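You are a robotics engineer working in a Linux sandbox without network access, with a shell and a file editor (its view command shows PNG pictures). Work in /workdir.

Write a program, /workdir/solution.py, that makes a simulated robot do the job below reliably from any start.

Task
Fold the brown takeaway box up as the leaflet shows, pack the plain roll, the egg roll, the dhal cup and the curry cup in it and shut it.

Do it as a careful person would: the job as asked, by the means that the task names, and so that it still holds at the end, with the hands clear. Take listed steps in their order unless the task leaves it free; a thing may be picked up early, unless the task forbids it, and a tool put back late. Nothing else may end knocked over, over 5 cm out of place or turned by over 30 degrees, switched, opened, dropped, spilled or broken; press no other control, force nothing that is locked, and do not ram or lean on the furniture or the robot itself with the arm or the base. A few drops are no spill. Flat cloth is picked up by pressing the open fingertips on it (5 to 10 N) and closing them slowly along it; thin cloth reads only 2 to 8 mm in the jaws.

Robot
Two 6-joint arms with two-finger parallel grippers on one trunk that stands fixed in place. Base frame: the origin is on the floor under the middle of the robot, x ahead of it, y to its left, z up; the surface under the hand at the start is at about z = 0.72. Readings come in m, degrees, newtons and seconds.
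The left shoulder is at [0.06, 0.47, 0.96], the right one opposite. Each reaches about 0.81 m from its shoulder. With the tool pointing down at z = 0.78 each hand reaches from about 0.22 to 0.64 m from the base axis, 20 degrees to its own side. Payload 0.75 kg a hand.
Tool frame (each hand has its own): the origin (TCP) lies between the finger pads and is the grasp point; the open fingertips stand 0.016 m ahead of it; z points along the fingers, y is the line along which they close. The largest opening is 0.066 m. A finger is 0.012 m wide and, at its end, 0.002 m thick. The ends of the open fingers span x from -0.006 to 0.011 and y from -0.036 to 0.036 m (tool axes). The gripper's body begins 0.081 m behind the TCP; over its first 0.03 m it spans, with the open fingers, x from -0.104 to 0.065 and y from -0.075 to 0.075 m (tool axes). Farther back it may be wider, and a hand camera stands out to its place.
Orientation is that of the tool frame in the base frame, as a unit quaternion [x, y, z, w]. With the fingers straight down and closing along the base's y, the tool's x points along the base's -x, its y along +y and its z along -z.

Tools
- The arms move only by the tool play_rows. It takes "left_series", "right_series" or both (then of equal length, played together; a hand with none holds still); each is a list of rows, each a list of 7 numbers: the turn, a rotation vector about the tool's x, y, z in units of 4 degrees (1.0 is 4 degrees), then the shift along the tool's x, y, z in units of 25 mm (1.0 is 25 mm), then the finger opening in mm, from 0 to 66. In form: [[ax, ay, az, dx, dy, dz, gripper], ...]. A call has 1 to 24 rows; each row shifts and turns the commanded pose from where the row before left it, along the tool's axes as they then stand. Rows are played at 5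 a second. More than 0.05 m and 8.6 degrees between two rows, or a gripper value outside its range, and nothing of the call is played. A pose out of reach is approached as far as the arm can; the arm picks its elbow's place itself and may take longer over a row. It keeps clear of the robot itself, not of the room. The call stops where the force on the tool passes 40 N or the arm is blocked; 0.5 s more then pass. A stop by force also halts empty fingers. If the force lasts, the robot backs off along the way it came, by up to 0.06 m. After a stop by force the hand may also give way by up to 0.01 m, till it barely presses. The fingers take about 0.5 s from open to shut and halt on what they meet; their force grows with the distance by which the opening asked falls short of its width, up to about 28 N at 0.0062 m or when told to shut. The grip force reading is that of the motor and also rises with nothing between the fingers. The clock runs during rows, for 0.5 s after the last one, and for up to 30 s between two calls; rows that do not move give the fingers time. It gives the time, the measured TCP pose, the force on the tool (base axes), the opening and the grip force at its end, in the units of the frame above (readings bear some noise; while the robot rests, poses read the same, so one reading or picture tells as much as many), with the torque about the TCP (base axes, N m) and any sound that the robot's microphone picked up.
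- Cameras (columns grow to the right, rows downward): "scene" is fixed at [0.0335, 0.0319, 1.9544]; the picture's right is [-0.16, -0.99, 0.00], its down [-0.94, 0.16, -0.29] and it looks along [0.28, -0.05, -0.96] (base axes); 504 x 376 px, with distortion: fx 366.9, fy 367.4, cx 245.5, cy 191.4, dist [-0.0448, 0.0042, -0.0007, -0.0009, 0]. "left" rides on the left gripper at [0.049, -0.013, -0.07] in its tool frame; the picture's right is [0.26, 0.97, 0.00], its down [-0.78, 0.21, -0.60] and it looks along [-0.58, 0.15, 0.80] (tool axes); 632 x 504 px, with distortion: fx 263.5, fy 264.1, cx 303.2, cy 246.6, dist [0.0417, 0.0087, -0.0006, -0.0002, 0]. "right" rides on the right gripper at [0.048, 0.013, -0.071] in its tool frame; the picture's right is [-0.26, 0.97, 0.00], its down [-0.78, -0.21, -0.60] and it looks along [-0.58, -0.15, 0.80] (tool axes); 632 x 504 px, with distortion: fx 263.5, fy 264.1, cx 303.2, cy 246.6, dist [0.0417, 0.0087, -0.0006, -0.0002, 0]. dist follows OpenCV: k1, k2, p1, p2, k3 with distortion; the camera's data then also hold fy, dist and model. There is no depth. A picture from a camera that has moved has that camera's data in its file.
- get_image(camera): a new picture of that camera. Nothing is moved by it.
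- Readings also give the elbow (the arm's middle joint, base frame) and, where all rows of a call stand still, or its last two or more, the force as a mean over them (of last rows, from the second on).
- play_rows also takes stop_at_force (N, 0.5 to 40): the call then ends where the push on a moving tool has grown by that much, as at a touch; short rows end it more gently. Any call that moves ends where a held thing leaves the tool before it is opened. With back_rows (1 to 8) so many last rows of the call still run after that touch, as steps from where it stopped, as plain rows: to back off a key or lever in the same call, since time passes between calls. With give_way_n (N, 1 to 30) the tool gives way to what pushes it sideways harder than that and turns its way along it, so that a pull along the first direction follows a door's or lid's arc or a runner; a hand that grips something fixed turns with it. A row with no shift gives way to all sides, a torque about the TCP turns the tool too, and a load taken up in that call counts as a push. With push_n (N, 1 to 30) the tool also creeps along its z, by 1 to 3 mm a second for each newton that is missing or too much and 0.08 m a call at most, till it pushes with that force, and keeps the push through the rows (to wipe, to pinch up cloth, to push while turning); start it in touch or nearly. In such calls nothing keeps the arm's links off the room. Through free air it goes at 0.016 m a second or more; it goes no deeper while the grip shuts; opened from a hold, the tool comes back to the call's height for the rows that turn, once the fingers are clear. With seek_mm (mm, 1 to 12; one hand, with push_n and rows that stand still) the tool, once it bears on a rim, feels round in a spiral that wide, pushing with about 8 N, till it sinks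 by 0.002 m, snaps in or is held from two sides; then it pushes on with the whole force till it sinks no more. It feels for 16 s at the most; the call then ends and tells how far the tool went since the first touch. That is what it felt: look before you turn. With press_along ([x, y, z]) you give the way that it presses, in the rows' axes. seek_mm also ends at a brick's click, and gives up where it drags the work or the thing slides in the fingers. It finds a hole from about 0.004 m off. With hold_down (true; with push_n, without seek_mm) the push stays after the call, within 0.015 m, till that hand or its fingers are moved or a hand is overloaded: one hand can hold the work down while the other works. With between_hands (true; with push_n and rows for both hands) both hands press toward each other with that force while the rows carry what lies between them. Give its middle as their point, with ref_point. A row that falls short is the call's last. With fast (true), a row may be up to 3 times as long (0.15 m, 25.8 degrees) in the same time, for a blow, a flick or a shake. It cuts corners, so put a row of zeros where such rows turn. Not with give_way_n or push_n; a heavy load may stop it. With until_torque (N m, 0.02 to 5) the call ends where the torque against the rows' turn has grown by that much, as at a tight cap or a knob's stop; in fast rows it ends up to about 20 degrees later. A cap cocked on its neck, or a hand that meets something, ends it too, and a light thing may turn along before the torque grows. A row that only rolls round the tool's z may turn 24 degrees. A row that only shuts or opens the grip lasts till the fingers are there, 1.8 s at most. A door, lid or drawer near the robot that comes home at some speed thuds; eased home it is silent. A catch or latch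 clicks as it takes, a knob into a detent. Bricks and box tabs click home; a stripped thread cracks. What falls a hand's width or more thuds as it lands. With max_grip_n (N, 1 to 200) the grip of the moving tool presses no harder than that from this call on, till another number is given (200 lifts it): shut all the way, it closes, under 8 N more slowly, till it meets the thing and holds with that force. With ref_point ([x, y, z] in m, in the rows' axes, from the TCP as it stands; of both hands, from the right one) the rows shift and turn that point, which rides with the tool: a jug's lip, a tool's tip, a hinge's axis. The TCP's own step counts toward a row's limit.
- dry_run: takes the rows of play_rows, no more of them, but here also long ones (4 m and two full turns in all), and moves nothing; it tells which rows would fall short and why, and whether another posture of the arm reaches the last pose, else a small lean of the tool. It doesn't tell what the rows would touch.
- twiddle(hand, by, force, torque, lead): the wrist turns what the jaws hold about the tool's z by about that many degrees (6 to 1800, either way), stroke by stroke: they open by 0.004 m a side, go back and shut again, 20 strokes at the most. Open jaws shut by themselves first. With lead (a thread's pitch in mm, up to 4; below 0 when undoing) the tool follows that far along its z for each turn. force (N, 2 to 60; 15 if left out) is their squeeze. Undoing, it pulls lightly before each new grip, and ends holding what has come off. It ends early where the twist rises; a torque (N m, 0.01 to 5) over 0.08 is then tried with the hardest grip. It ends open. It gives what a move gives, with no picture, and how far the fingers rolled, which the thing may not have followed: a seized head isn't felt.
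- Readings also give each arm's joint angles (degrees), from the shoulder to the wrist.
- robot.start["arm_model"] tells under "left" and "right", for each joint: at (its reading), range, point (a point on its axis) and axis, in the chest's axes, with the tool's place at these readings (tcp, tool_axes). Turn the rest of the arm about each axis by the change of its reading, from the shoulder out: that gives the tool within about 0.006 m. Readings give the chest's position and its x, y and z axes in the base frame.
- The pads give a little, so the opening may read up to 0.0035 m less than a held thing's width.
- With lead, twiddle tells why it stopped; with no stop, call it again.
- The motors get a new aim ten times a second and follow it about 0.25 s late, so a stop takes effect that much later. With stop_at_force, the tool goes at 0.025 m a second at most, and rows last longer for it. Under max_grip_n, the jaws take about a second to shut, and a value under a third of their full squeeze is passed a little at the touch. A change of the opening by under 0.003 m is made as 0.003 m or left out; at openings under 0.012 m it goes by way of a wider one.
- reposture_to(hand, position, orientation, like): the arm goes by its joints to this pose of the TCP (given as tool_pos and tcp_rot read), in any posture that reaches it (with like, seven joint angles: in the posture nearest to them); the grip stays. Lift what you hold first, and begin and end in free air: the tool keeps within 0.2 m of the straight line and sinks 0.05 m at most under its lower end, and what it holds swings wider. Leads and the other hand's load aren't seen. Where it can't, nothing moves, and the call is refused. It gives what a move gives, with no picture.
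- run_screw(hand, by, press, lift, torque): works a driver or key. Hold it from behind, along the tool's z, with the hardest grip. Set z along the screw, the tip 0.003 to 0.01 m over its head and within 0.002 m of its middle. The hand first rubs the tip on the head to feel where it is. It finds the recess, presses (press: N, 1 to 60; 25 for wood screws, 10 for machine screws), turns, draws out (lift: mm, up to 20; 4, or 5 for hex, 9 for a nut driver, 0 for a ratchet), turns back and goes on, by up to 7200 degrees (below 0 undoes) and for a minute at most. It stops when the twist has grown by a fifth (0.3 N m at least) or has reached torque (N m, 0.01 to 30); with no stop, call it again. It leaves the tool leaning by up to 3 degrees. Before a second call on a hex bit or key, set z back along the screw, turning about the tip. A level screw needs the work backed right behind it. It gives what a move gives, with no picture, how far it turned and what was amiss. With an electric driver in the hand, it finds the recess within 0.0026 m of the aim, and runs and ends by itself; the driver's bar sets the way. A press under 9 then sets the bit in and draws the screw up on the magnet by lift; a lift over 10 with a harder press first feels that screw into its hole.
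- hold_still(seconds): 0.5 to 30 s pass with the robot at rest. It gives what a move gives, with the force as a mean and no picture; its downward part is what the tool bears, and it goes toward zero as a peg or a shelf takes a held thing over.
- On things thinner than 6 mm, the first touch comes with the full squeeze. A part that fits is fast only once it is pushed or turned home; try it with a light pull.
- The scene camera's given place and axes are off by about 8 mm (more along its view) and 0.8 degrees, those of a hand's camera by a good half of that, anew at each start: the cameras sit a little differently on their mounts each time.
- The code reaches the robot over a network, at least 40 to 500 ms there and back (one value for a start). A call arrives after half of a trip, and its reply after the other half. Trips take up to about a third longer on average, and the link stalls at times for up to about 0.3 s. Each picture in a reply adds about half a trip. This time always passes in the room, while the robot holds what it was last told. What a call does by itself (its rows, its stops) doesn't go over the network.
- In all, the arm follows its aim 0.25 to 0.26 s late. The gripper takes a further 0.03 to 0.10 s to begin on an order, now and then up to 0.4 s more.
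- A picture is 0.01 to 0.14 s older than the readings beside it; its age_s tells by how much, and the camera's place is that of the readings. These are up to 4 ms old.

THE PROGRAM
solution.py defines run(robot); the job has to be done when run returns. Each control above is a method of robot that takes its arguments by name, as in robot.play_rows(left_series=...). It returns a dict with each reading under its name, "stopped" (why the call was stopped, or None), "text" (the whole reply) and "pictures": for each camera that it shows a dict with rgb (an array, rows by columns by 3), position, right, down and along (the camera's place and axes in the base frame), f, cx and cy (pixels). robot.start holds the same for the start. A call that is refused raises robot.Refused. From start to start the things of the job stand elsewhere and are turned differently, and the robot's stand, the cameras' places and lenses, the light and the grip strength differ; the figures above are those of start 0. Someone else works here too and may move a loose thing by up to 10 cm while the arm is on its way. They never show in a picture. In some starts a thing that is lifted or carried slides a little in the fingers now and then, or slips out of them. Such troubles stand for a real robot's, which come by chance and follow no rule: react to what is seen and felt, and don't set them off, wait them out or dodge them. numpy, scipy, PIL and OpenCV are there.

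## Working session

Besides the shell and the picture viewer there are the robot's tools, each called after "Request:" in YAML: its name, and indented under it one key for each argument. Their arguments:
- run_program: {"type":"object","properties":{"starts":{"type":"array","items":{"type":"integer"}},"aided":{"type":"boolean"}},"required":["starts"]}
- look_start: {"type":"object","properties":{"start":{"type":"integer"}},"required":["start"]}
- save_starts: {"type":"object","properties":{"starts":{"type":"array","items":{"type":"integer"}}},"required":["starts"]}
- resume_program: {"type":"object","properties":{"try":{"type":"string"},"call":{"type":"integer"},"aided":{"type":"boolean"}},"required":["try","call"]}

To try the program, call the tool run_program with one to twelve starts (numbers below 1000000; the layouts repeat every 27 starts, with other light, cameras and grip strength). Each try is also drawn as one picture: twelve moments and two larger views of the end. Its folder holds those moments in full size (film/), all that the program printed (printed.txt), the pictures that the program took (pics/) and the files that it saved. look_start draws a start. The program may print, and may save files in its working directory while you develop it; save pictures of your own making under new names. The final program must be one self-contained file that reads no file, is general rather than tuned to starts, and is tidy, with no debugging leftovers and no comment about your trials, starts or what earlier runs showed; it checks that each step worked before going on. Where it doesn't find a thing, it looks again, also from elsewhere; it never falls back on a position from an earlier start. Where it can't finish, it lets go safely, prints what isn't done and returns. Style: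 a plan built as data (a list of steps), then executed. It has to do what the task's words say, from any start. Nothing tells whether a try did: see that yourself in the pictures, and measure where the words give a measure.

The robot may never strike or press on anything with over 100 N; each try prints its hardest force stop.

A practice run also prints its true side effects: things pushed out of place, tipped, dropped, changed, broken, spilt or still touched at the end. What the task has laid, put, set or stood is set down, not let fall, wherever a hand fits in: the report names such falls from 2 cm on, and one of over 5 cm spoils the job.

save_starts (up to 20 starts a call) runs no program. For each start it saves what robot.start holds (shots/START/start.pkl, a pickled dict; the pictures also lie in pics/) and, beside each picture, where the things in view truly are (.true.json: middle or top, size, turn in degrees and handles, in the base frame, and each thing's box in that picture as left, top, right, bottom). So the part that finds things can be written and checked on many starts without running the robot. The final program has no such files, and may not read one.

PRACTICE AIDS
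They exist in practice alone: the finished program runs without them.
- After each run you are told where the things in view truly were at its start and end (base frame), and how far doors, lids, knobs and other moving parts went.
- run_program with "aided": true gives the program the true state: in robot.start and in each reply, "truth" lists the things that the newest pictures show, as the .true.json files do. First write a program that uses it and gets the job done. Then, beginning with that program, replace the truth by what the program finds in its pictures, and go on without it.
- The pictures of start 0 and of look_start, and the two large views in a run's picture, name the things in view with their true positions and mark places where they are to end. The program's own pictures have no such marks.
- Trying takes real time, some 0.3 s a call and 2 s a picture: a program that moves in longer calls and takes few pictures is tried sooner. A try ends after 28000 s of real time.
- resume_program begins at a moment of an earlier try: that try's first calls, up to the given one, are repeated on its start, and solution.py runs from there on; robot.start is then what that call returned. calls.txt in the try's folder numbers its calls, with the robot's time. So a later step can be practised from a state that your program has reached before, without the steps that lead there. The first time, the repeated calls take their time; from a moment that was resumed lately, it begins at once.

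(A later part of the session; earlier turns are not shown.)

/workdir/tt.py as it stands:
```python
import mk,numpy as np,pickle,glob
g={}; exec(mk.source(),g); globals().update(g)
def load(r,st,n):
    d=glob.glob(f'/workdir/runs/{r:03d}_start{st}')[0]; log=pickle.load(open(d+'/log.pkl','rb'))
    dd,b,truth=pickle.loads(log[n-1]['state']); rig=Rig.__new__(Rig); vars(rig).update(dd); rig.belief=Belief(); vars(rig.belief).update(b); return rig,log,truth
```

```bash
cd /workdir && sed -n '655,734p' runs/090_start51/out.txt | cut -c1-230
```

```text
#619 bring_box l -2,-77,83 e-2,2,-5 F1,0,-3 w65.8/0 |
#620 LOOK l m0.81 BAD at 415,163,-0 err -1,0,0.7 LBE=93(85) LF=53(52)
#621 travel<bring_box l -38,46,230 e-2,0,0 F5,-6,0 w65.8/0 |
#622 travel<bring_box l -39,48,230 e-1,0,0 F3,-3,0 w65.8/0 |
#623 LOOK l m0.84 at 414,162,-0 err -2,-1,0.9 LBE=93(85)? lid=4(-1) LF=53(52)?
#623 LOOK l m0.82 at 414,163,0 err -2,0,1.2 LBE=93(85)? lid=4(-1) LF=53(52)?
== 29 shut the lid (after #623, 2459s)
#624 travel<approach l 4,309,153 e1,0,0 F-3,-2,1 w65.8/0 |
#625 LOOK l m0.94 at 415,164,-0 err -1,1,0.8 LBE=93(85)? LF=51(52)
#626 travel<approach r -12,-111,76 e-12,9,-2 F-5,-4,2 w0.0/22 |
#627 travel<approach r -12,-109,35 e-4,4,0 F-4,-5,3 w0.0/21 |
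#628 LOOK r m0.84 at 413,163,-0 err -3,0,0.5 LBE=93(85)?
#629 approach<shut_lid r -1,-88,36 e-1,1,1 F-6,-7,2 w0.0/22 |
#630 approach<shut_lid l 2,262,131 e2,-1,0 F1,1,3 w65.8/0 |
#631 approach<shut_lid l 2,233,123 e2,-1,1 F1,2,2 w65.8/0 |
#632 drive<lead_over l 1,75,205 e1,2,2 F0,1,-4 w39.3/0 | lid=6
#633 drive<lead_over l 1,-27,156 e1,2,1 F-4,4,1 w39.5/0 | lid=43 LF=58
#634 drive<lead_over l -1,-9,150 e-1,0,0 F0,-1,4 w0.0/23 | LF=53
#635 drive<lead_over l -1,45,90 e-1,-4,1 F-3,2,5 w0.0/23 | BW=90 lid=48
#636 drive<lead_over l -3,65,61 e-3,-3,-1 F1,0,3 w65.9/0 | LBE=90
#637 drive<lead_over l 0,65,59 e0,2,-1 F-1,1,-1 w58.2/0 | lid=59 DC=418,135,737,49 ER=370,163,736,0 PR=470,164,736,0
#638 lead_over<shut_lid r 4,-142,62 e4,-2,-3 F5,5,-4 w0.0/22 |
#639 tuck<<genexpr> r 3,-155,139 e3,-3,0 F-1,1,-4 w0.0/21 |
#640 drive<tuck l 0,65,58 e0,2,-2 F-1,1,-2 w58.1/0 |
#641 LOOK r m0.78 at 416,163,-0 err 0,1,0.5 RBE=86(90) LBE=93(90)? lid=71(59) LLW=95(95)?
#642 tuck<<genexpr> r 1,-123,112 e1,-3,1 F-5,-4,3 w0.0/22 | box=416,161,-1
#643 tuck<<genexpr> r 0,-87,100 e0,0,0 F-6,-5,2 w0.0/22 |
#644 drive<sweep l -1,65,60 e-1,1,-1 F-1,2,8 w58.4/2 r 1,-76,100 e1,-2,-3 F-6,-8,2 w0.0/22 | lid=54 LF=70
#645 drive<sweep l -1,63,61 e-1,0,1 F-2,6,1 w58.1/0 r 0,-66,89 e0,0,-1 F-4,-9,3 w0.0/22 | box=417,158,-2 LF=91 CC=417,194,737,-114 DC=419,132,737,48 ER=371,161,736,0 PR=471,161,736,-1
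#646 drive<sweep l 1,60,59 e1,0,3 F-3,7,3 w58.0/0 r 0,-69,56 e0,1,-1 F-4,-7,2 w0.0/21 | lid=65 LF=99
#647 drive<press_home l 4,59,60 e4,-1,9 F-6,3,6 w55.4/1 r 1,-104,69 e1,-3,-3 F6,5,-6 w0.0/22 | box=419,152,-3 BW=86 lid=74 LF=50 CC=419,188,737,-115 DC=420,126,737,47 ER=373,156,736,-1 PR=473,154,736,-2
#648 drive<press_home l 6,59,49 e6,1,4 F-2,1,14 w53.3/2 | box=425,158,0 lid=92 LF=-32 CC=423,193,737,-113 DC=427,131,737,49 ER=378,159,736,1 PR=479,161,736,0
#649 press_home<shut_lid | BW=88 LF=-35
#650 press_home<shut_lid l 2,65,66 e2,2,1 F5,-2,-3 w52.6/0 | box=424,161,0 lid=84 LF=1 CC=423,196,737,-113 DC=426,134,737,49 ER=378,162,736,1 PR=478,164,736,0
#651 press_home<shut_lid l 1,85,143 e1,1,1 F0,-1,-3 w52.6/0 |
#652 travel<park l -89,418,260 e0,0,0 F5,2,1 w65.7/0 |
#653 travel<shut_lid r -40,-90,125 e0,0,0 F1,0,4 w65.9/0 | lid=53
shut the lid: the lid has sprung open
#655 let_go<recover l -90,418,260 e0,0,0 F3,2,0 w65.7/0 | LBE=86
#656 let_go<recover r -41,-91,125 e0,-1,-1 F1,1,2 w65.9/0 |
#657 let_go<recover r -50,-108,178 e1,-1,-4 F6,10,-1 w65.9/0 |
#658 travel<park r -46,-718,260 e-3,3,-5 F5,-2,2 w65.9/0 | BW=49
#659 travel<park r -84,-741,252 e-1,1,-2 F5,-2,0 w65.9/0 |
#660 LOOK s m0.97 at 421,158,-0 err -3,-3,-0.4 LBE=93(86)? BW=42(49) lid=60(53) LLW=90(94) LF=50(3)?
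== 29 shut the lid (after #660, 2639s)
#661 travel<approach l -1,204,218 e0,-1,0 F-5,-2,1 w65.7/0 |
#662 LOOK l m0.91 at 421,159,-0 err -3,-2,-0.2 LBE=93(86)? BW=43(49) lid=58(53) LLW=90(94) LF=8(3)
#663 travel<approach r -10,-113,80 e-10,6,2 F-4,-5,2 w0.0/24 |
#664 travel<approach r -7,-111,39 e-2,2,1 F-5,-5,4 w0.0/24 |
#665 LOOK r m0.85 at 421,159,-0 err -3,-2,-0.2 LBE=93(86)? lid=58(53) LLW=90(94) LF=8(3)
#666 approach<shut_lid r -1,-89,33 e-1,0,-2 F-5,-6,3 w0.0/23 |
#667 approach<shut_lid l 0,165,199 e0,-2,0 F2,1,2 w65.7/0 |
#668 approach<shut_lid l -1,139,189 e-1,0,0 F0,1,4 w65.7/0 |
#669 drive<lead_over l 19,4,173 e19,25,10 F-6,16,16 w40.7/3 | box=439,147,-5 BW=61 lid=61 LF=53 CC=440,182,737,-117 DC=439,120,737,45 ER=393,152,736,-3 PR=493,146,736,-4
#670 drive<lead_over l 22,-7,170 e22,22,15 F-3,13,17 w41.3/4 | box=443,146,-6 LF=55 RBE=112 CC=445,181,737,-118 DC=442,118,737,44 ER=395,148,736,-5 PR=497,137,736,-5
#671 drive<lead_over l 20,8,164 e20,17,14 F3,11,16 w0.0/22 | box=442,146,723,-5,1 BW=68 lid=58 LF=12 CC=443,182,739,-118,1 ER=392,136,738,-3,1 PR=497,126,738,-4,1
#672 drive<lead_over l 15,55,102 e15,5,13 F0,10,18 w0.0/23 | box=442,147,-5 LBE=126 RBE=126 CC=443,182,737,-118 DC=441,120,737,44 ER=392,136,736,-3 PR=497,127,736,-4
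#673 drive<lead_over l 8,71,69 e8,2,7 F4,3,12 w65.9/1 | box=441,143,-1 BW=70 CC=440,179,737,-114 DC=442,116,737,48 ER=392,129,736,0 PR=497,127,736,0
#674 drive<lead_over l 10,73,75 e10,10,15 F-9,14,21 w60.1/4 | LLW=97 RLW=97
#675 lead_over<shut_lid r 4,-143,63 e4,-3,-2 F6,6,-5 w0.0/24 | box=442,140,-1 lid=56 CC=441,175,737,-114 DC=443,112,737,48 ER=394,126,736,0 PR=499,123,736,0
#676 tuck<<genexpr> r 4,-155,138 e4,-2,-2 F0,0,-3 w0.0/23 | BW=73
#677 drive<tuck l 11,67,74 e11,4,14 F-3,5,15 w60.1/4 |
#678 LOOK r m0.24 BAD at 433,151,-0 err -9,11,0.8 RBE=86(125) LBE=93(125) IW=100(96) BW=87(73) lid=45(56) RLW=92(97) LLW=90(98) LF=50(11)
#678 LOOK r m0.76 at 440,143,-1 err -2,3,-0.3 RBE=86(125) LBE=93(125)? IW=100(96) BW=82(73) lid=40(56) LF=50(11)?
#679 tuck<<genexpr> r -1,-52,207 e-1,0,-3 F-6,-7,0 w0.0/23 | BW=75 LBE=124
#680 tuck<<genexpr> r 2,-17,216 e1,1,8 F-8,-9,9 w0.0/24 | LBE=122 LF=-21 RBE=122
#681 drive<sweep l 3,57,68 e3,-5,10 F0,3,6 w58.9/1 r -7,-72,92 e-7,2,-10 F1,1,1 w0.0/24 | box=453,108,0 LF=10 CC=452,144,737,-113 DC=455,81,737,49 ER=405,93,736,0 PR=510,93,736,1
#682 drive<sweep l 2,59,66 e1,-1,2 F-3,6,8 w59.2/1 r -13,-59,79 e-6,3,-4 F-6,-6,3 w0.0/23 | LBE=119
#683 drive<sweep l 3,57,65 e1,-1,2 F-3,4,21 w60.3/5 r -5,-67,83 e-1,0,-2 F6,8,-4 w0.0/23 | box=454,106,0 CC=452,142,737,-113 DC=455,79,737,49 PR=510,91,736,1
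#684 drive<sweep l 2,62,58 e2,1,0 F0,3,18 w59.2/5 r -2,-66,89 e-2,1,0 F1,0,-3 w0.0/24 | BW=77 LLW=99
#685 drive<sweep l 3,57,61 e3,-3,9 F-5,7,17 w56.0/2 r 0,-68,60 e0,2,2 F-5,-5,3 w0.0/24 | BW=82 LLW=102 LS=92 RBE=119
#686 drive<press_home l 4,58,60 e4,-1,9 F-4,3,10 w55.7/2 r -2,-103,62 e-2,-3,-11 F6,6,-4 w0.0/23 | LBE=116 RBE=117
#687 drive<press_home l 3,57,51 e3,-1,5 F-5,2,19 w53.5/2 | BW=87 LBE=90 LLW=95 lid=83 LF=-32 RBE=90 PR=510,93,736,1
#688 press_home<shut_lid | LF=-34
#689 press_home<shut_lid l -1,67,64 e-1,3,-1 F5,-2,-4 w52.8/0 | BW=80 lid=58 LF=-6
#690 press_home<shut_lid l -1,86,143 e-1,2,0 F0,0,-3 w52.9/0 | BW=52 lid=56 RLW=95
#691 travel<park l -123,434,261 e-1,0,0 F5,2,1 w65.9/0 |
#692 travel<shut_lid r -39,-94,117 e0,-1,-2 F1,1,2 w65.8/0 |
!! <run_path>.Trouble: the lid has sprung open
== end (after #693, 2802s) RS=91 LS=91 RFE=90 LFE=90 RBE=89 LBE=88 FW=90 WT=83 IW=96 BW=52 lid=56 RLW=95 LLW=95 LF=-6
```

```bash
cd /workdir && sed -n '657,737p' runs/090_start72/out.txt | cut -c1-230
```

```text
#618 LOOK l m0.88 at 416,163,0 err 4,-6,-1.0 RBE=81(84)? LLW=95(95)? LF=53(55)?
== 29 shut the lid (after #618, 2461s)
#619 travel<approach l 11,237,200 e0,2,2 F6,2,-2 w66.0/0 |
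#620 travel<approach l -1,309,152 e0,0,0 F-2,-2,3 w66.0/0 |
#621 LOOK l m0.91 at 417,163,-0 err 5,-6,-1.1 RBE=81(84)? LLW=95(95)? LF=53(55)
#622 travel<approach r -4,-121,64 e-4,-2,-14 F-5,-4,3 w0.0/0 |
#623 travel<approach r -2,-121,22 e-1,0,-3 F-5,-5,4 w0.0/0 |
#624 LOOK r m0.77 at 415,160,-0 err 3,-9,-1.4 RBE=81(84)? LLW=95(95)?
#625 approach<shut_lid r 2,-92,29 e2,-2,-6 F-6,-6,3 w0.0/0 |
#626 approach<shut_lid l -1,261,131 e-1,-2,0 F1,0,2 w66.0/0 |
#627 approach<shut_lid l -1,234,122 e-1,0,0 F2,2,3 w66.0/0 |
#628 drive<lead_over l 0,73,209 e0,2,5 F0,1,-3 w41.3/1 | IW=98 lid=11
#629 drive<lead_over l -1,-28,157 e-1,1,2 F-6,5,2 w41.3/0 | lid=42
#630 drive<lead_over l -3,-11,151 e-3,-1,1 F0,-2,3 w0.0/26 | box=412,167,1 CC=407,205,737,-151 DC=416,144,737,-28 ER=359,170,736,1
#631 drive<lead_over l -2,43,91 e-2,-7,2 F-3,3,3 w0.0/26 | BW=90 lid=46 RBE=90
#632 drive<lead_over l -5,63,62 e-5,-6,-1 F2,0,4 w66.0/0 | box=412,160,1 lid=42 CC=407,199,737,-151 DC=416,139,737,-28 ER=359,164,736,1 PR=464,167,736,1
#633 drive<lead_over l -1,65,61 e-1,2,1 F-2,0,1 w58.3/0 | lid=48
#634 lead_over<shut_lid r 8,-143,59 e8,-3,-6 F6,5,-4 w0.0/0 |
#635 tuck<<genexpr> r 6,-156,135 e6,-4,-4 F0,-1,-4 w0.0/0 |
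#636 drive<tuck l -1,65,61 e-1,2,1 F-1,2,1 w58.0/0 |
#637 LOOK r m0.81 at 416,159,0 err 4,-1,-1.0 RBE=81(90)? lid=48(48) LLW=95(95)?
#638 tuck<<genexpr> r -2,-92,170 e-2,1,-5 F-6,-6,3 w0.0/0 |
#639 tuck<<genexpr> r -1,-59,156 e0,0,-2 F-6,-8,2 w0.0/0 |
#640 drive<sweep l -4,58,58 e-4,-4,0 F-1,2,-4 w58.0/0 r 0,-71,105 e0,3,3 F1,0,4 w0.0/0 | BW=88 lid=65 LF=80 CC=407,197,737,-151
#641 drive<sweep l -3,59,57 e-1,-1,0 F-1,4,-3 w58.2/0 r 2,-66,92 e0,0,1 F-6,-11,5 w0.0/0 | BW=85 lid=71 LF=95 CC=408,199,737,-151
#642 drive<sweep l -3,58,56 e-1,-1,0 F-5,2,5 w58.3/1 r 0,-67,87 e0,0,0 F5,0,0 w0.0/0 |
#643 drive<sweep l -2,59,56 e-1,-1,0 F-2,1,-2 w58.3/0 r -3,-67,87 e-1,0,-1 F5,0,-3 w0.0/0 | box=414,162,1
#644 drive<sweep l 3,63,58 e3,1,1 F5,0,-4 w58.3/1 r -2,-65,91 e-2,2,2 F2,0,-2 w0.0/0 | box=417,164,0 LF=90 CC=412,203,737,-152 DC=420,143,737,-29 ER=363,169,736,0 PR=468,170,736,0
#645 drive<sweep l 2,62,55 e2,3,3 F1,2,-4 w55.5/1 r 4,-70,59 e4,0,2 F-6,-8,6 w0.0/0 | box=417,166,0 lid=77 LF=92 DC=420,145,737,-28 PR=468,173,736,1
#646 drive<press_home l 3,63,56 e3,4,5 F-2,3,3 w55.5/1 r 7,-103,75 e7,-2,2 F7,6,-4 w0.0/0 |
#647 drive<press_home l 5,57,62 e5,-1,16 F-12,11,33 w52.6/0 | box=419,164,1 BW=90 lid=73 LF=96 CC=414,203,737,-151 DC=422,143,737,-28 ER=366,168,736,0 PR=470,171,736,1
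#648 press_home<shut_lid |
#649 press_home<shut_lid l 2,64,70 e2,1,5 F6,-3,-2 w52.5/0 | BW=87 lid=66 LF=56
#650 press_home<shut_lid l -1,83,147 e-1,0,4 F0,-1,-3 w52.5/0 | BW=64 lid=51
#651 travel<park l -88,423,262 e0,0,1 F4,1,-1 w65.5/0 | BW=50 RBE=86
#652 travel<shut_lid r -39,-90,122 e0,-1,-1 F1,0,3 w65.5/0 |
shut the lid: the lid has sprung open
#654 let_go<recover l -89,423,261 e-1,0,0 F4,1,0 w65.5/0 |
#655 let_go<recover r -39,-90,122 e0,-1,-1 F1,1,2 w65.5/0 |
#656 let_go<recover r -50,-107,177 e-1,-1,-3 F6,11,0 w65.5/0 | lid=43
#657 travel<park r -50,-713,275 e-1,2,8 F6,0,1 w65.5/0 |
#658 travel<park r -86,-733,271 e0,1,2 F4,-1,1 w65.5/0 |
#659 LOOK s m0.99 at 421,160,0 err 2,-4,-0.5 RBE=81(86)? BW=52(50) lid=41(43) LLW=90(94) LF=50(55)?
== 29 shut the lid (after #659, 2658s)
#660 travel<approach l -2,190,223 e-1,-1,-1 F-3,0,1 w65.5/0 |
#661 LOOK l m0.87 at 421,160,0 err 2,-4,-0.9 RBE=81(86)? RLW=98(94) LLW=90(94) LF=53(55)
#662 travel<approach r -3,-123,61 e-3,-3,-17 F-5,-5,2 w0.0/26 |
#663 travel<approach r -2,-123,20 e-1,-1,-5 F-6,-5,4 w0.0/26 |
#664 LOOK r m0.78 at 421,159,0 err 2,-5,-1.0 RBE=81(86)? RLW=98(94) LLW=90(94)
#665 approach<shut_lid r 2,-92,30 e2,-3,-5 F-6,-7,3 w0.0/26 |
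#666 approach<shut_lid l -3,152,204 e-3,-2,-1 F2,1,2 w65.5/0 |
#667 approach<shut_lid l -4,124,193 e-4,-1,-1 F1,0,2 w65.5/0 |
#668 drive<lead_over l -4,-9,174 e-4,-3,-1 F-5,4,-1 w39.8/0 | BW=73 lid=55 RBE=88
#669 drive<lead_over l 0,-29,161 e0,0,5 F-5,5,8 w39.8/0 | box=421,159,1 BW=77 LBE=99 CC=416,197,737,-151 DC=425,137,737,-28 ER=368,162,736,0 PR=473,166,736,1
#670 drive<lead_over l -6,-13,148 e-6,-4,-2 F0,0,4 w0.0/24 | BW=80 LBE=90 lid=57
#671 drive<lead_over l -2,43,92 e-2,-7,4 F-4,5,10 w0.0/24 | LLW=93 RBE=90 RLW=93
#672 drive<lead_over l -9,63,58 e-9,-6,-4 F1,0,4 w65.8/0 | box=421,157,1 BW=82 lid=60 PR=472,164,736,1
#673 drive<lead_over l -6,63,56 e-6,0,-4 F-1,1,-2 w58.0/0 | lid=66
#674 lead_over<shut_lid r 9,-142,63 e9,-2,-2 F6,6,-5 w0.0/26 |
#675 tuck<<genexpr> r 6,-157,136 e6,-4,-4 F-1,-2,-4 w0.0/26 |
#676 drive<tuck l -6,63,57 e-6,0,-3 F-1,0,-2 w57.9/0 |
#677 LOOK r m0.76 at 424,159,-0 err 3,2,-1.0 RBE=81(89)? lid=62(66) RLW=96(92)
#678 tuck<<genexpr> r -2,-109,140 e-2,-1,-4 F-5,-5,2 w0.0/26 | BW=84
#679 tuck<<genexpr> r 0,-76,127 e0,0,-1 F-7,-7,2 w0.0/26 |
#680 drive<sweep l -8,61,55 e-8,-2,-6 F-4,3,0 w57.9/0 r 0,-72,104 e0,1,1 F-5,-7,3 w0.0/25 | lid=70 LF=69
#681 drive<sweep l -7,60,54 e-2,-1,-1 F-3,4,-3 w58.2/1 r 1,-65,89 e0,0,0 F-5,-9,5 w0.0/26 | box=421,160,1 lid=72 LF=93 CC=416,199,737,-151 ER=368,164,736,0 PR=472,167,736,1
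#682 drive<sweep l -4,60,57 e-1,0,-1 F-3,2,-5 w58.3/2 r -1,-66,88 e0,0,0 F6,3,-3 w0.0/26 | lid=70 DC=425,139,737,-29 PR=474,167,736,0
#683 drive<sweep l 0,61,59 e0,-1,-1 F1,1,-5 w58.3/2 r -1,-66,89 e-1,1,0 F7,4,-3 w0.0/26 | box=424,161,-1 CC=420,199,737,-152 DC=427,139,737,-30 ER=371,165,736,-1 PR=476,166,736,0
#684 drive<sweep l 1,58,56 e1,-2,2 F0,3,-3 w58.0/1 r 0,-69,58 e0,1,0 F-6,-8,5 w0.0/25 | lid=75 LF=100
#685 drive<press_home l -1,58,52 e-1,-1,1 F1,0,2 w55.5/2 r 8,-104,71 e8,-3,-2 F7,7,-5 w0.0/26 | BW=87 lid=83 LF=93
#686 drive<press_home l -4,59,47 e-4,0,1 F-8,5,20 w52.6/0 | BW=90 lid=92 LF=88 CC=418,200,737,-152 PR=475,168,736,0
#687 press_home<shut_lid |
#688 press_home<shut_lid l -3,63,66 e-3,-1,1 F4,-3,-3 w52.5/0 | BW=88 lid=95 LF=85
#689 press_home<shut_lid l -1,83,145 e-1,0,2 F0,-1,-3 w52.5/0 |
#690 travel<park l -97,420,256 e0,-1,0 F5,2,2 w65.5/0 |
#691 travel<shut_lid r -41,-89,118 e-1,-1,-2 F1,1,3 w65.8/0 |
#693 LOOK r m0.92 at 425,162,-1 err 2,0,-0.9 RBE=81(90)? lid=92(95)
#694 travel<park r 61,-608,297 e-1,1,13 F7,0,3 w65.8/0 |
The box is folded, packed and shut.
#695 travel<park r -82,-737,269 e0,1,2 F5,-1,2 w65.8/0 |
== end (after #695, 2817s) RS=90 LS=90 RFE=90 LFE=90 RBE=90 LBE=90 FW=90 WT=82 IW=97 BW=88 lid=95 RLW=92 LLW=92 LF=85
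```

```bash
cd /workdir && python3 ov.py 2 1.2 090/51:628:fit 090/51:641:fit 090/51:641:t 090/72:637:fit; cat ov.py | head -60; cat src/e_world.py
```

```text
"""ov.py cols scale run/start:call[:fit][t] ... : refit logged looks and draw the outline (green matched, red not); t = with true angles"""
import sys,copy
from tt import *
import tt
def refit(spec):
    a=spec.rstrip('t').split(':'); r,st=map(int,a[0].split('/')); n=int(a[1]); k=int(a[2]) if len(a)>2 else 0
    rig,log,tr=load(r,st,n); e=log[n-1]; before,moved,reach=e['fits'][k]; w=Belief(); vars(w).update(copy.deepcopy(before)); p=Picture(e['pic']); c=e['cam']
    if c!='scene': p.hide(finger_mask(p,w.mounts[c],rig.width(c)))
    true={k:tr.get('brown takeaway box '+k,{}).get('now',np.nan) for k in CREASES}
    if spec.endswith('t'):
        for k,v in true.items():
            if v==v: w.expect(k,v,2)
        moved={}
    for k in moved:
        if 'side' in k and len(moved)>1: w.expect(k,w.angles()[k],7)
    got=[]; f=Sight.fit
    def fit(s,*a):
        m=f(s,*a)
        if a[0][-1]==3: got.append((m,s))
        return m
    Sight.fit=fit; w.see_box(c,p,e['q'],reach,0); Sight.fit=f
    m,s=max(got,key=lambda x:x[0]); return p,s,m,true,c
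if __name__=='__main__':
    cols,sc=int(sys.argv[1]),float(sys.argv[2]); ims=[]
    for spec in sys.argv[3:]:
        p,s,m,true,c=refit(spec); o=s.outline(s.x,EDGE_PANEL>=0); im=cv2.resize(np.clip(p.rgb,0,255).astype(np.uint8)[:,:,::-1],None,fx=sc,fy=sc,interpolation=cv2.INTER_CUBIC)
        ev=o.evidence(np.arange(-2,2.1,.5)).max(axis=1)
        for at,v,fl in zip(o.at,ev,o.fluted): cv2.circle(im,tuple(((at+.5)*sc).astype(int)),2,((255,255,0) if fl else (0,255,0)) if v>.4 else ((255,0,255) if fl else (0,0,255)),-1)
        if c!='scene': im=cv2.rotate(im,cv2.ROTATE_180)
        A=s.belief.angles(s.x); print(spec,'m%.2f'%m,len(ev),*['%s=%.0f(%.0f)'%(k,A[k],v) for k,v in true.items() if abs(A[k]-v)>3]); cv2.putText(im,spec,(3,14),0,.5,(0,255,255),1); ims.append(im)
    h=max(i.shape[0] for i in ims); w=max(i.shape[1] for i in ims); M=np.zeros((-(-len(ims)//cols)*h,cols*w,3),np.uint8)
    for k,i in enumerate(ims): M[k//cols*h:k//cols*h+i.shape[0],k%cols*w:k%cols*w+i.shape[1]]=i
    cv2.imwrite('/workdir/v/a.png',M)


# ---------------------------------------------------------------- what is believed about the arms and the box

FAIR_MATCH, GOOD_MATCH, SURE_MATCH = 0.55, 0.7, 0.84  # shares of the outline that have to show
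UNSURE = 5.0  # a crease whose angle is in doubt by more degrees is sought anew
OFFSETS = {"left": slice(0, 6), "right": slice(6, 12), "scene": slice(12, 18)}
BOX, FOLDS, UNKNOWNS = slice(18, 24), slice(24, 24 + len(CREASES)), 24 + len(CREASES)


class Belief:
    """A Kalman filter over the joints' true offsets, the scene camera's, the box's place and its fold angles."""

    def __init__(self):
        self.x = np.zeros(UNKNOWNS)
        joints = np.radians([2.0, 1.0, 1.0, 3.5, 2.5, 3.0])
        self.P = np.diag(np.r_[joints, joints, 0.006, 0.006, 0.01, np.radians([0.7] * 3),
                               0.02, 0.02, 0.001, 0.002, 0.002, 0.1, [0.002] * len(CREASES)] ** 2)
        self.mounts, self.held = {}, np.zeros(len(CREASES), bool)

    def box(self, x=None):
        six = (self.x if x is None else x)[BOX]
        return frame(rotation(UP * six[5]) @ rotation([six[3], six[4], 0]), six[:3] + UP * (TABLE + CARD / 2))

    def angles(self, x=None):
        return dict(zip(CREASES, np.degrees((self.x if x is None else x)[FOLDS])))

    def doubt(self, name):
        index = FOLDS.start + CREASES.index(name)
        return np.degrees(np.sqrt(self.P[index, index]))

    def forget(self, index, value, doubt):
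        self.P[index, :] = self.P[:, index] = 0
        self.x[index], self.P[index, index] = value, doubt ** 2

    def place_box(self, T, shift=0.01, degrees=3.0):
        self.forget(BOX.start, T[0, 3], shift)
        self.forget(BOX.start + 1, T[1, 3], shift)
        self.forget(BOX.start + 5, np.radians(yaw_of(T)), np.radians(degrees))

    def unsettle(self, shift=0.008, degrees=2.5):
        """The box has been handled: it may have moved, and its bent creases with it."""
        creases = np.where(np.abs(self.x[FOLDS]) > 0.15, 0.035, 0.005) * ~self.held
        self.P[BOX.start:, BOX.start:] += np.diag(np.r_[shift, shift, 0, 0, 0, np.radians(degrees), creases] ** 2)

    def loosen(self, hand):
        """The offsets of an arm change a little with its posture."""
        self.P[OFFSETS[hand], OFFSETS[hand]] += np.diag(np.radians([0.1, 0.15, 0.15, 0.15, 0.15, 0.15]) ** 2)

    def expect(self, name, degrees, doubt=10.0):
        self.forget(FOLDS.start + CREASES.index(name), np.radians(degrees), np.radians(doubt))

    def lock(self, angles):
        """The tabs hold these creases from now on."""
        for name, degrees in angles.items():
            self.expect(name, degrees, 0.5)
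            self.held[CREASES.index(name)] = True

    def tool(self, hand, q, x=None):
        return links(hand, q + (self.x if x is None else x)[OFFSETS[hand]])[0]

    def eye(self, camera, picture, q, x=None):
        x = self.x if x is None else x
        if camera == "scene":
            return picture.pose @ nudge(x[OFFSETS[camera]])
        return self.tool(camera, q, x) @ self.mounts[camera]

    def feel(self, hand, q, local, height, doubt=0.0008):
        """Takes in that a point of the tool rests at a known height."""
        def level(x):
            return apply(self.tool(hand, q, x), local)[2]

        J = np.array([(level(self.x + step) - level(self.x)) / 1e-6 for step in np.eye(UNKNOWNS) * 1e-6])
        gain = self.P @ J / (J @ self.P @ J + doubt ** 2)
        self.x, self.P = self.x + gain * (height - level(self.x)), self.P - np.outer(gain, J @ self.P)

    def see_box(self, camera, picture, q, reach, least):
        """Fits the box to a picture, after seeking it that far around, and tells whether it fits."""
        angles, moved = self.angles(), {name: self.doubt(name) for name in CREASES if self.doubt(name) > UNSURE}
        unsure = HANGS_ON[EDGE_PANEL][:, [CREASES.index(name) for name in moved]].any(axis=1)
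        fits = []
        for shift in [(0, 0)] + ([(0, 0)] if reach else [(-1, 0), (1, 0), (0, -1), (0, 1)] * bool(moved)):
            sight = Sight(self, camera, picture, q)
            sight.x[BOX][:2] += 0.012 * np.array(shift)
            if reach and not fits:
                sight.seek(reach)
            sight.fit((15, 10, 5) if any(shift) else (30, 20, 10, 5), ~unsure)
            for name in moved:
                sight.scan(name)
            fits.append((sight.fit((10, 6, 3, 3), EDGE_PANEL >= 0) - 0.02 * any(shift), sight))
            if fits[0][0] > 0.95:
                break
        match, sight = max(fits, key=lambda fit: fit[0])
        if match > 0.3:
            strays = [name for name, held in zip(CREASES, self.held)
                      if not held and name not in moved and sight.strays(name)]
            match, sight = max([(match, sight)] + [sight.mended(name) for name in strays], key=lambda fit: fit[0])
        if match > least:
            self.x, self.P = sight.x[:UNKNOWNS], np.linalg.inv(sight.certainty)[:UNKNOWNS, :UNKNOWNS]
            for name, doubt in moved.items():
                if not sight.shows(name):
                    self.expect(name, angles[name], doubt)
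        return match > least


class Sight:
    """The fit of a belief to one picture. Six more unknowns take up the camera's own small error."""

    def __init__(self, belief, camera, picture, q):
        self.belief, self.camera, self.picture, self.q = belief, camera, picture, q
        jitter = np.r_[[0.0007] * 3, [0.002] * 3] * (0.1 if camera == "scene" else 1)
        self.prior = np.diag(np.r_[np.zeros(UNKNOWNS), jitter ** -2.0])
        self.prior[:UNKNOWNS, :UNKNOWNS] = np.linalg.inv(belief.P)
        self.expected = np.r_[belief.x, np.zeros(6)]
        self.x, self.certainty = self.expected.copy(), self.prior
        self.sought = self.matched = np.zeros(0, int)

    def view(self, x):
        return inverse(self.belief.eye(self.camera, self.picture, self.q, x) @ nudge(x[UNKNOWNS:])) @ self.belief.box(x)

    def outline(self, x, among):
        tucked = EDGE_TUCKED & self.belief.held.any()
        return Outline(self.picture, self.view(x), panel_frames(self.belief.angles(x)), among & ~tucked)

    def seek(self, reach):
        """Sets the box where the picture's colours put it."""
        box, eye = self.belief.box(), self.belief.eye(self.camera, self.picture, self.q)
        marks = box_marks(self.belief.angles(), apply(inverse(box), eye[:3, 3]))
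        spread = 180 if self.camera == "scene" else 30
        view = TopView(self.picture, eye, box[:2, 3], reach, 0.005, margin=0.35)
        found, _ = view.find(marks, yaw_of(box) + np.arange(-spread, spread, 5), CARD / 2)
        self.x[BOX.start + np.array([0, 1, 5])] = *found[:2, 3], np.radians(yaw_of(found))

    def scan(self, name):
        """Sets a crease to the angle at which the edges of what hangs on it show best."""
        k, steps = CREASES.index(name), np.arange(-2.5, 2.6, 0.5)
        expected = np.degrees(self.expected[FOLDS.start + k])
        doubt = np.degrees(np.diag(np.linalg.inv(self.prior))[FOLDS.start + k] ** 0.5)
        low, high = (-45, 103) if "ear" in name else (-4, 125)

        def merit(angle):
            self.x[FOLDS.start + k] = np.radians(angle)
            outline = self.outline(self.x, HANGS_ON[EDGE_PANEL, k])
            if len(outline.index) == 0:
                return 0.0
            shown = np.clip(outline.evidence(steps), 0, 1) * (1 - (steps / 5) ** 2)
            return (shown.max(axis=1) - 0.45).sum() - min(0.5 * ((angle - expected) / doubt) ** 2, 12)

        self.x[FOLDS.start + k] = np.radians(max(np.arange(low, min(high, expected + 25), 1.5), key=merit))

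    def tally(self, name):
        """How many points of what hangs on a crease were sought and matched. Small panels count only from near by."""
        distance = np.linalg.norm(apply(self.view(self.x) @ panel_frames(self.belief.angles())[name], crease(name)[0]))
        counts = distance < 0.22 or not name.endswith(("ear", "wing", "flap"))
        hanging = HANGS_ON[EDGE_PANEL, CREASES.index(name)]
        return counts * hanging[self.sought].sum(), counts * hanging[self.matched].sum()

    def shows(self, name, share=0.55):
        """Whether enough was matched to tell a crease's angle."""
        sought, matched = self.tally(name)
        return matched >= max(5 if "ear" in name else 12, share * sought)

    def strays(self, name):
        """Whether what hangs on a crease is missing where it should show."""
        sought, matched = self.tally(name)
        return sought >= (8 if "ear" in name else 20) and matched < 0.45 * sought

    def mended(self, name):
        """The match and the fit with a crease sought anew; the match counts only where that is clearly better."""
        trial, k, P = copy.copy(self), FOLDS.start + CREASES.index(name), np.linalg.inv(self.prior)
        P[k, :] = P[:, k] = 0
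        P[k, k] = np.radians(20) ** 2
        trial.x, trial.prior = self.x.copy(), np.linalg.inv(P)
        trial.scan(name)
        match = trial.fit((6, 3, 3), EDGE_PANEL >= 0)
        return match * (trial.shows(name, 0.7) and len(trial.matched) >= len(self.matched) + 6), trial

    def fit(self, reaches, among):
        """Draws the outline onto the edges found within fewer and fewer pixels. Returns the share that matches."""
        picture = self.picture
        rigid = np.r_[OFFSETS[self.camera], BOX, UNKNOWNS:UNKNOWNS + 6]
        for reach in reaches:
            outline = self.outline(self.x, among & ((EDGE_PANEL != 0) | (reach < 6)))
            if len(outline.index) < 10:
                return 0.0
            steps = np.arange(-reach, reach + 0.1, 0.5)
            offset, strength = peak(outline.evidence(steps) * np.exp(-0.5 * (steps / reach) ** 2), steps)
            use = strength > 0.4
            if use.sum() < 10:
                return 0.0
            found, across = (outline.at + outline.across * offset[:, None])[use], outline.across[use]
            flat, index = outline.flat[use], outline.index[use]
            scale = max(0.6, reach / 5) * np.where(EDGE_CUT[index], 1, 1.6)
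            for _ in range(3):
                x, V, frames = self.x, self.view(self.x), panel_frames(self.belief.angles(self.x))
                points = posed(frames, EDGE_PANEL[index], flat)
                seen = apply(V, points)
                at = picture.project(seen)
                miss = ((at - found) * across).sum(axis=1)
                slope = np.stack([((picture.project(seen + step) - at) * across).sum(axis=1) / 1e-6
                                  for step in np.eye(3) * 1e-6], axis=1)
                J = np.zeros((len(miss), len(x)))
                for k in rigid:
                    shifted = apply(self.view(x + 1e-6 * (np.arange(len(x)) == k)), points)
                    J[:, k] = ((shifted - seen) * slope).sum(axis=1) / 1e-6
                for k, name in enumerate(CREASES):
                    pivot, axis = crease(name)
                    swing = np.cross(frames[name][:3, :3] @ axis, points - apply(frames[name], pivot))
                    J[:, FOLDS.start + k] = (swing @ V[:3, :3].T * slope).sum(axis=1) * HANGS_ON[EDGE_PANEL[index], k]
                weight = 1 / (scale ** 2 + miss ** 2) / 4
                self.certainty = J.T @ (J * weight[:, None]) + self.prior
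                self.x = x - np.linalg.solve(self.certainty, J.T @ (weight * miss) + self.prior @ (x - self.expected))
            self.sought, self.matched = outline.index, index[np.abs(miss) < 2.5 * scale]
        return len(self.matched) / len(self.sought)Traceback (most recent call last):
  File "/workdir/ov.py", line 26, in <module>
    p,s,m,true,c=refit(spec); o=s.outline(s.x,EDGE_PANEL>=0); im=cv2.resize(np.clip(p.rgb,0,255).astype(np.uint8)[:,:,::-1],None,fx=sc,fy=sc,interpolation=cv2.INTER_CUBIC)
                 ~~~~~^^^^^^
  File "/workdir/ov.py", line 6, in refit
    a=spec.rstrip('t').split(':'); r,st=map(int,a[0].split('/')); n=int(a[1]); k=int(a[2]) if len(a)>2 else 0
                                                                                 ~~~^^^^^^
ValueError: invalid literal for int() with base 10: 'fi'
```

```bash
cd /workdir && python3 ov.py 2 1.2 090/51:628 090/51:641 090/51:641t 090/72:637
```

```text
090/51:628 m0.86 139 left back ear=93(85) inner wall=100(97) lid=2(-1)
090/51:641 m0.79 349 right back ear=86(90) inner wall=100(97) lid=71(59)
090/51:641t m0.77 203
090/72:637 m0.81 200 right back ear=81(90) lid flap=52(55)
```

View /workdir/v/a.png

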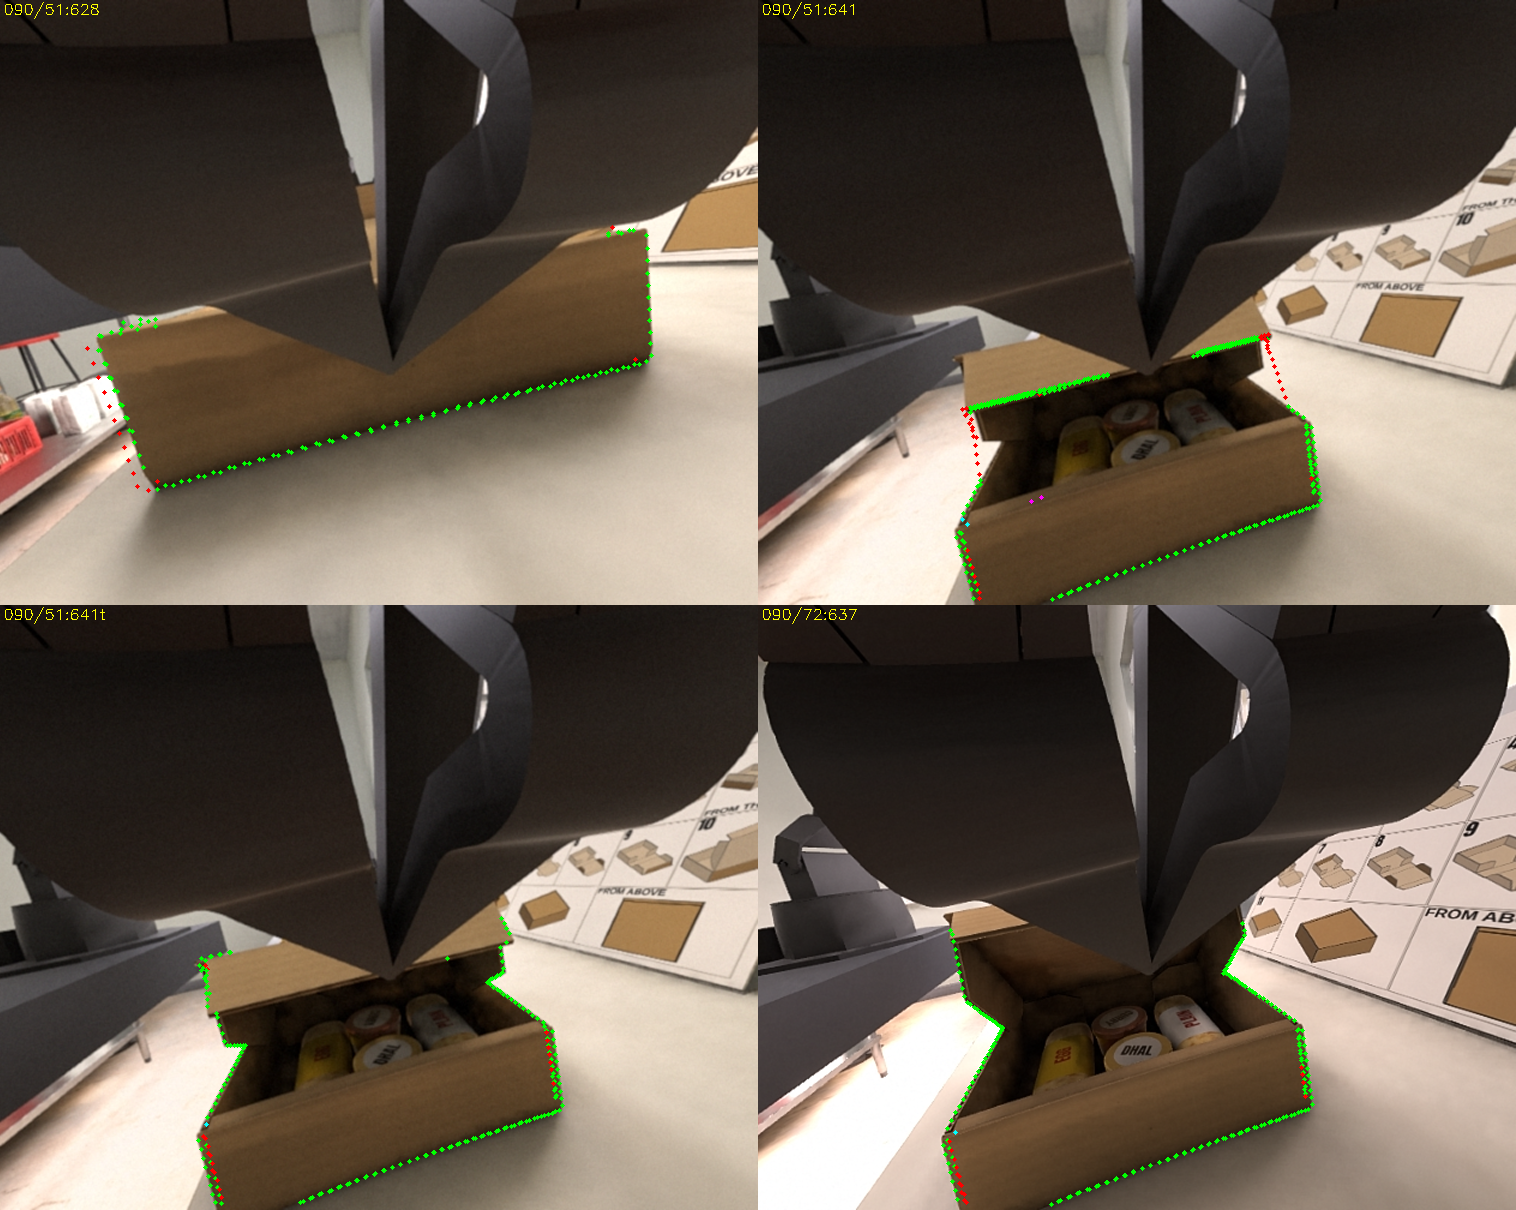

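```bash
cd /workdir; cat src/c_blank.py
```

```text
# ---------------------------------------------------------------- the box

# The box's frame lies in the middle of its floor, halfway through the card: x toward the right side,
# y toward the lid, z up. Outlines are those of the flat blank, in mm, anticlockwise, each beginning
# with its crease.
CARD = 0.003
HALF_WIDTH, HALF_DEPTH, WALL = 0.0965, 0.0815, 0.0533


def mirrored(outline):
    return [(-x, y) for x, y in outline[1::-1] + outline[:1:-1]]


SIDE = [(96.5, 81.5), (96.5, -81.5), (100, -78.2), (148, -78.2), (149.8, -78.2), (149.8, 78.2),
        (148, 78.2), (100, 78.2)]
FRONT_EAR = [(148, -78.2), (99.7, -78.2), (99.7, -137), (138, -137), (148, -119)]
BACK_EAR = [(99.7, 78.2), (148, 78.2), (148, 119), (138, 137), (99.7, 137)]
WING = [(92, 280), (92, 141), (106, 146), (116, 153.5), (124, 163), (131, 175), (137, 189), (137, 263)]
PANELS = {
    "floor": (None, [(-96.5, -81.5), (96.5, -81.5), (96.5, 81.5), (-96.5, 81.5)]),
    "right side": ("floor", SIDE),
    "left side": ("floor", mirrored(SIDE)),
    "right front ear": ("right side", FRONT_EAR),
    "left front ear": ("left side", mirrored(FRONT_EAR)),
    "right back ear": ("right side", BACK_EAR),
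    "left back ear": ("left side", mirrored(BACK_EAR)),
    "front wall": ("floor", [(98, -81.5), (-98, -81.5), (-98, -134.8), (98, -134.8)]),
    "wall top": ("front wall", [(94, -134.8), (-94, -134.8), (-94, -141.5), (94, -141.5)]),
    "inner wall": ("wall top", [(94, -141.5), (-94, -141.5), (-92, -191.5), (-70, -191.5), (-69, -194), (-37, -194),
                                (-36, -191.5), (36, -191.5), (37, -194), (69, -194), (70, -191.5), (92, -191.5)]),
    "back wall": ("floor", [(-98, 81.5), (98, 81.5), (98, 134.8), (-98, 134.8)]),
    "lid": ("back wall", [(-92, 134.8), (92, 134.8), (92, 287.6), (-92, 287.6)]),
    "right lid wing": ("lid", WING),
    "left lid wing": ("lid", mirrored(WING)),
    "lid flap": ("lid", [(-87, 287.6), (87, 287.6), (75, 332), (-75, 332)]),
}
OUTLINES = {name: np.c_[np.array(outline) / 1000, np.zeros(len(outline))] for name, (_, outline) in PANELS.items()}
CREASES = list(PANELS)[1:]
SLOTS = [np.array([(x0, -72.8, 0), (x1, -72.8, 0), (x1, -77.2, 0), (x0, -77.2, 0)]) / 1000
         for x0, x1 in ((34.7, 71.3), (-71.3, -34.7))]


def crease(name):
    """A point of a panel's crease and the axis about which it folds up, on the flat blank."""
    a, b = OUTLINES[name][:2]
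    return (a + b) / 2, unit(b - a)


def panel_frames(angles):
    """For each panel, the motion from the flat blank to where it is at these fold angles."""
    frames = {"floor": np.eye(4)}
    for name in CREASES:
        frames[name] = frames[PANELS[name][0]] @ about(*crease(name), angles.get(name, 0.0))
    return frames
```

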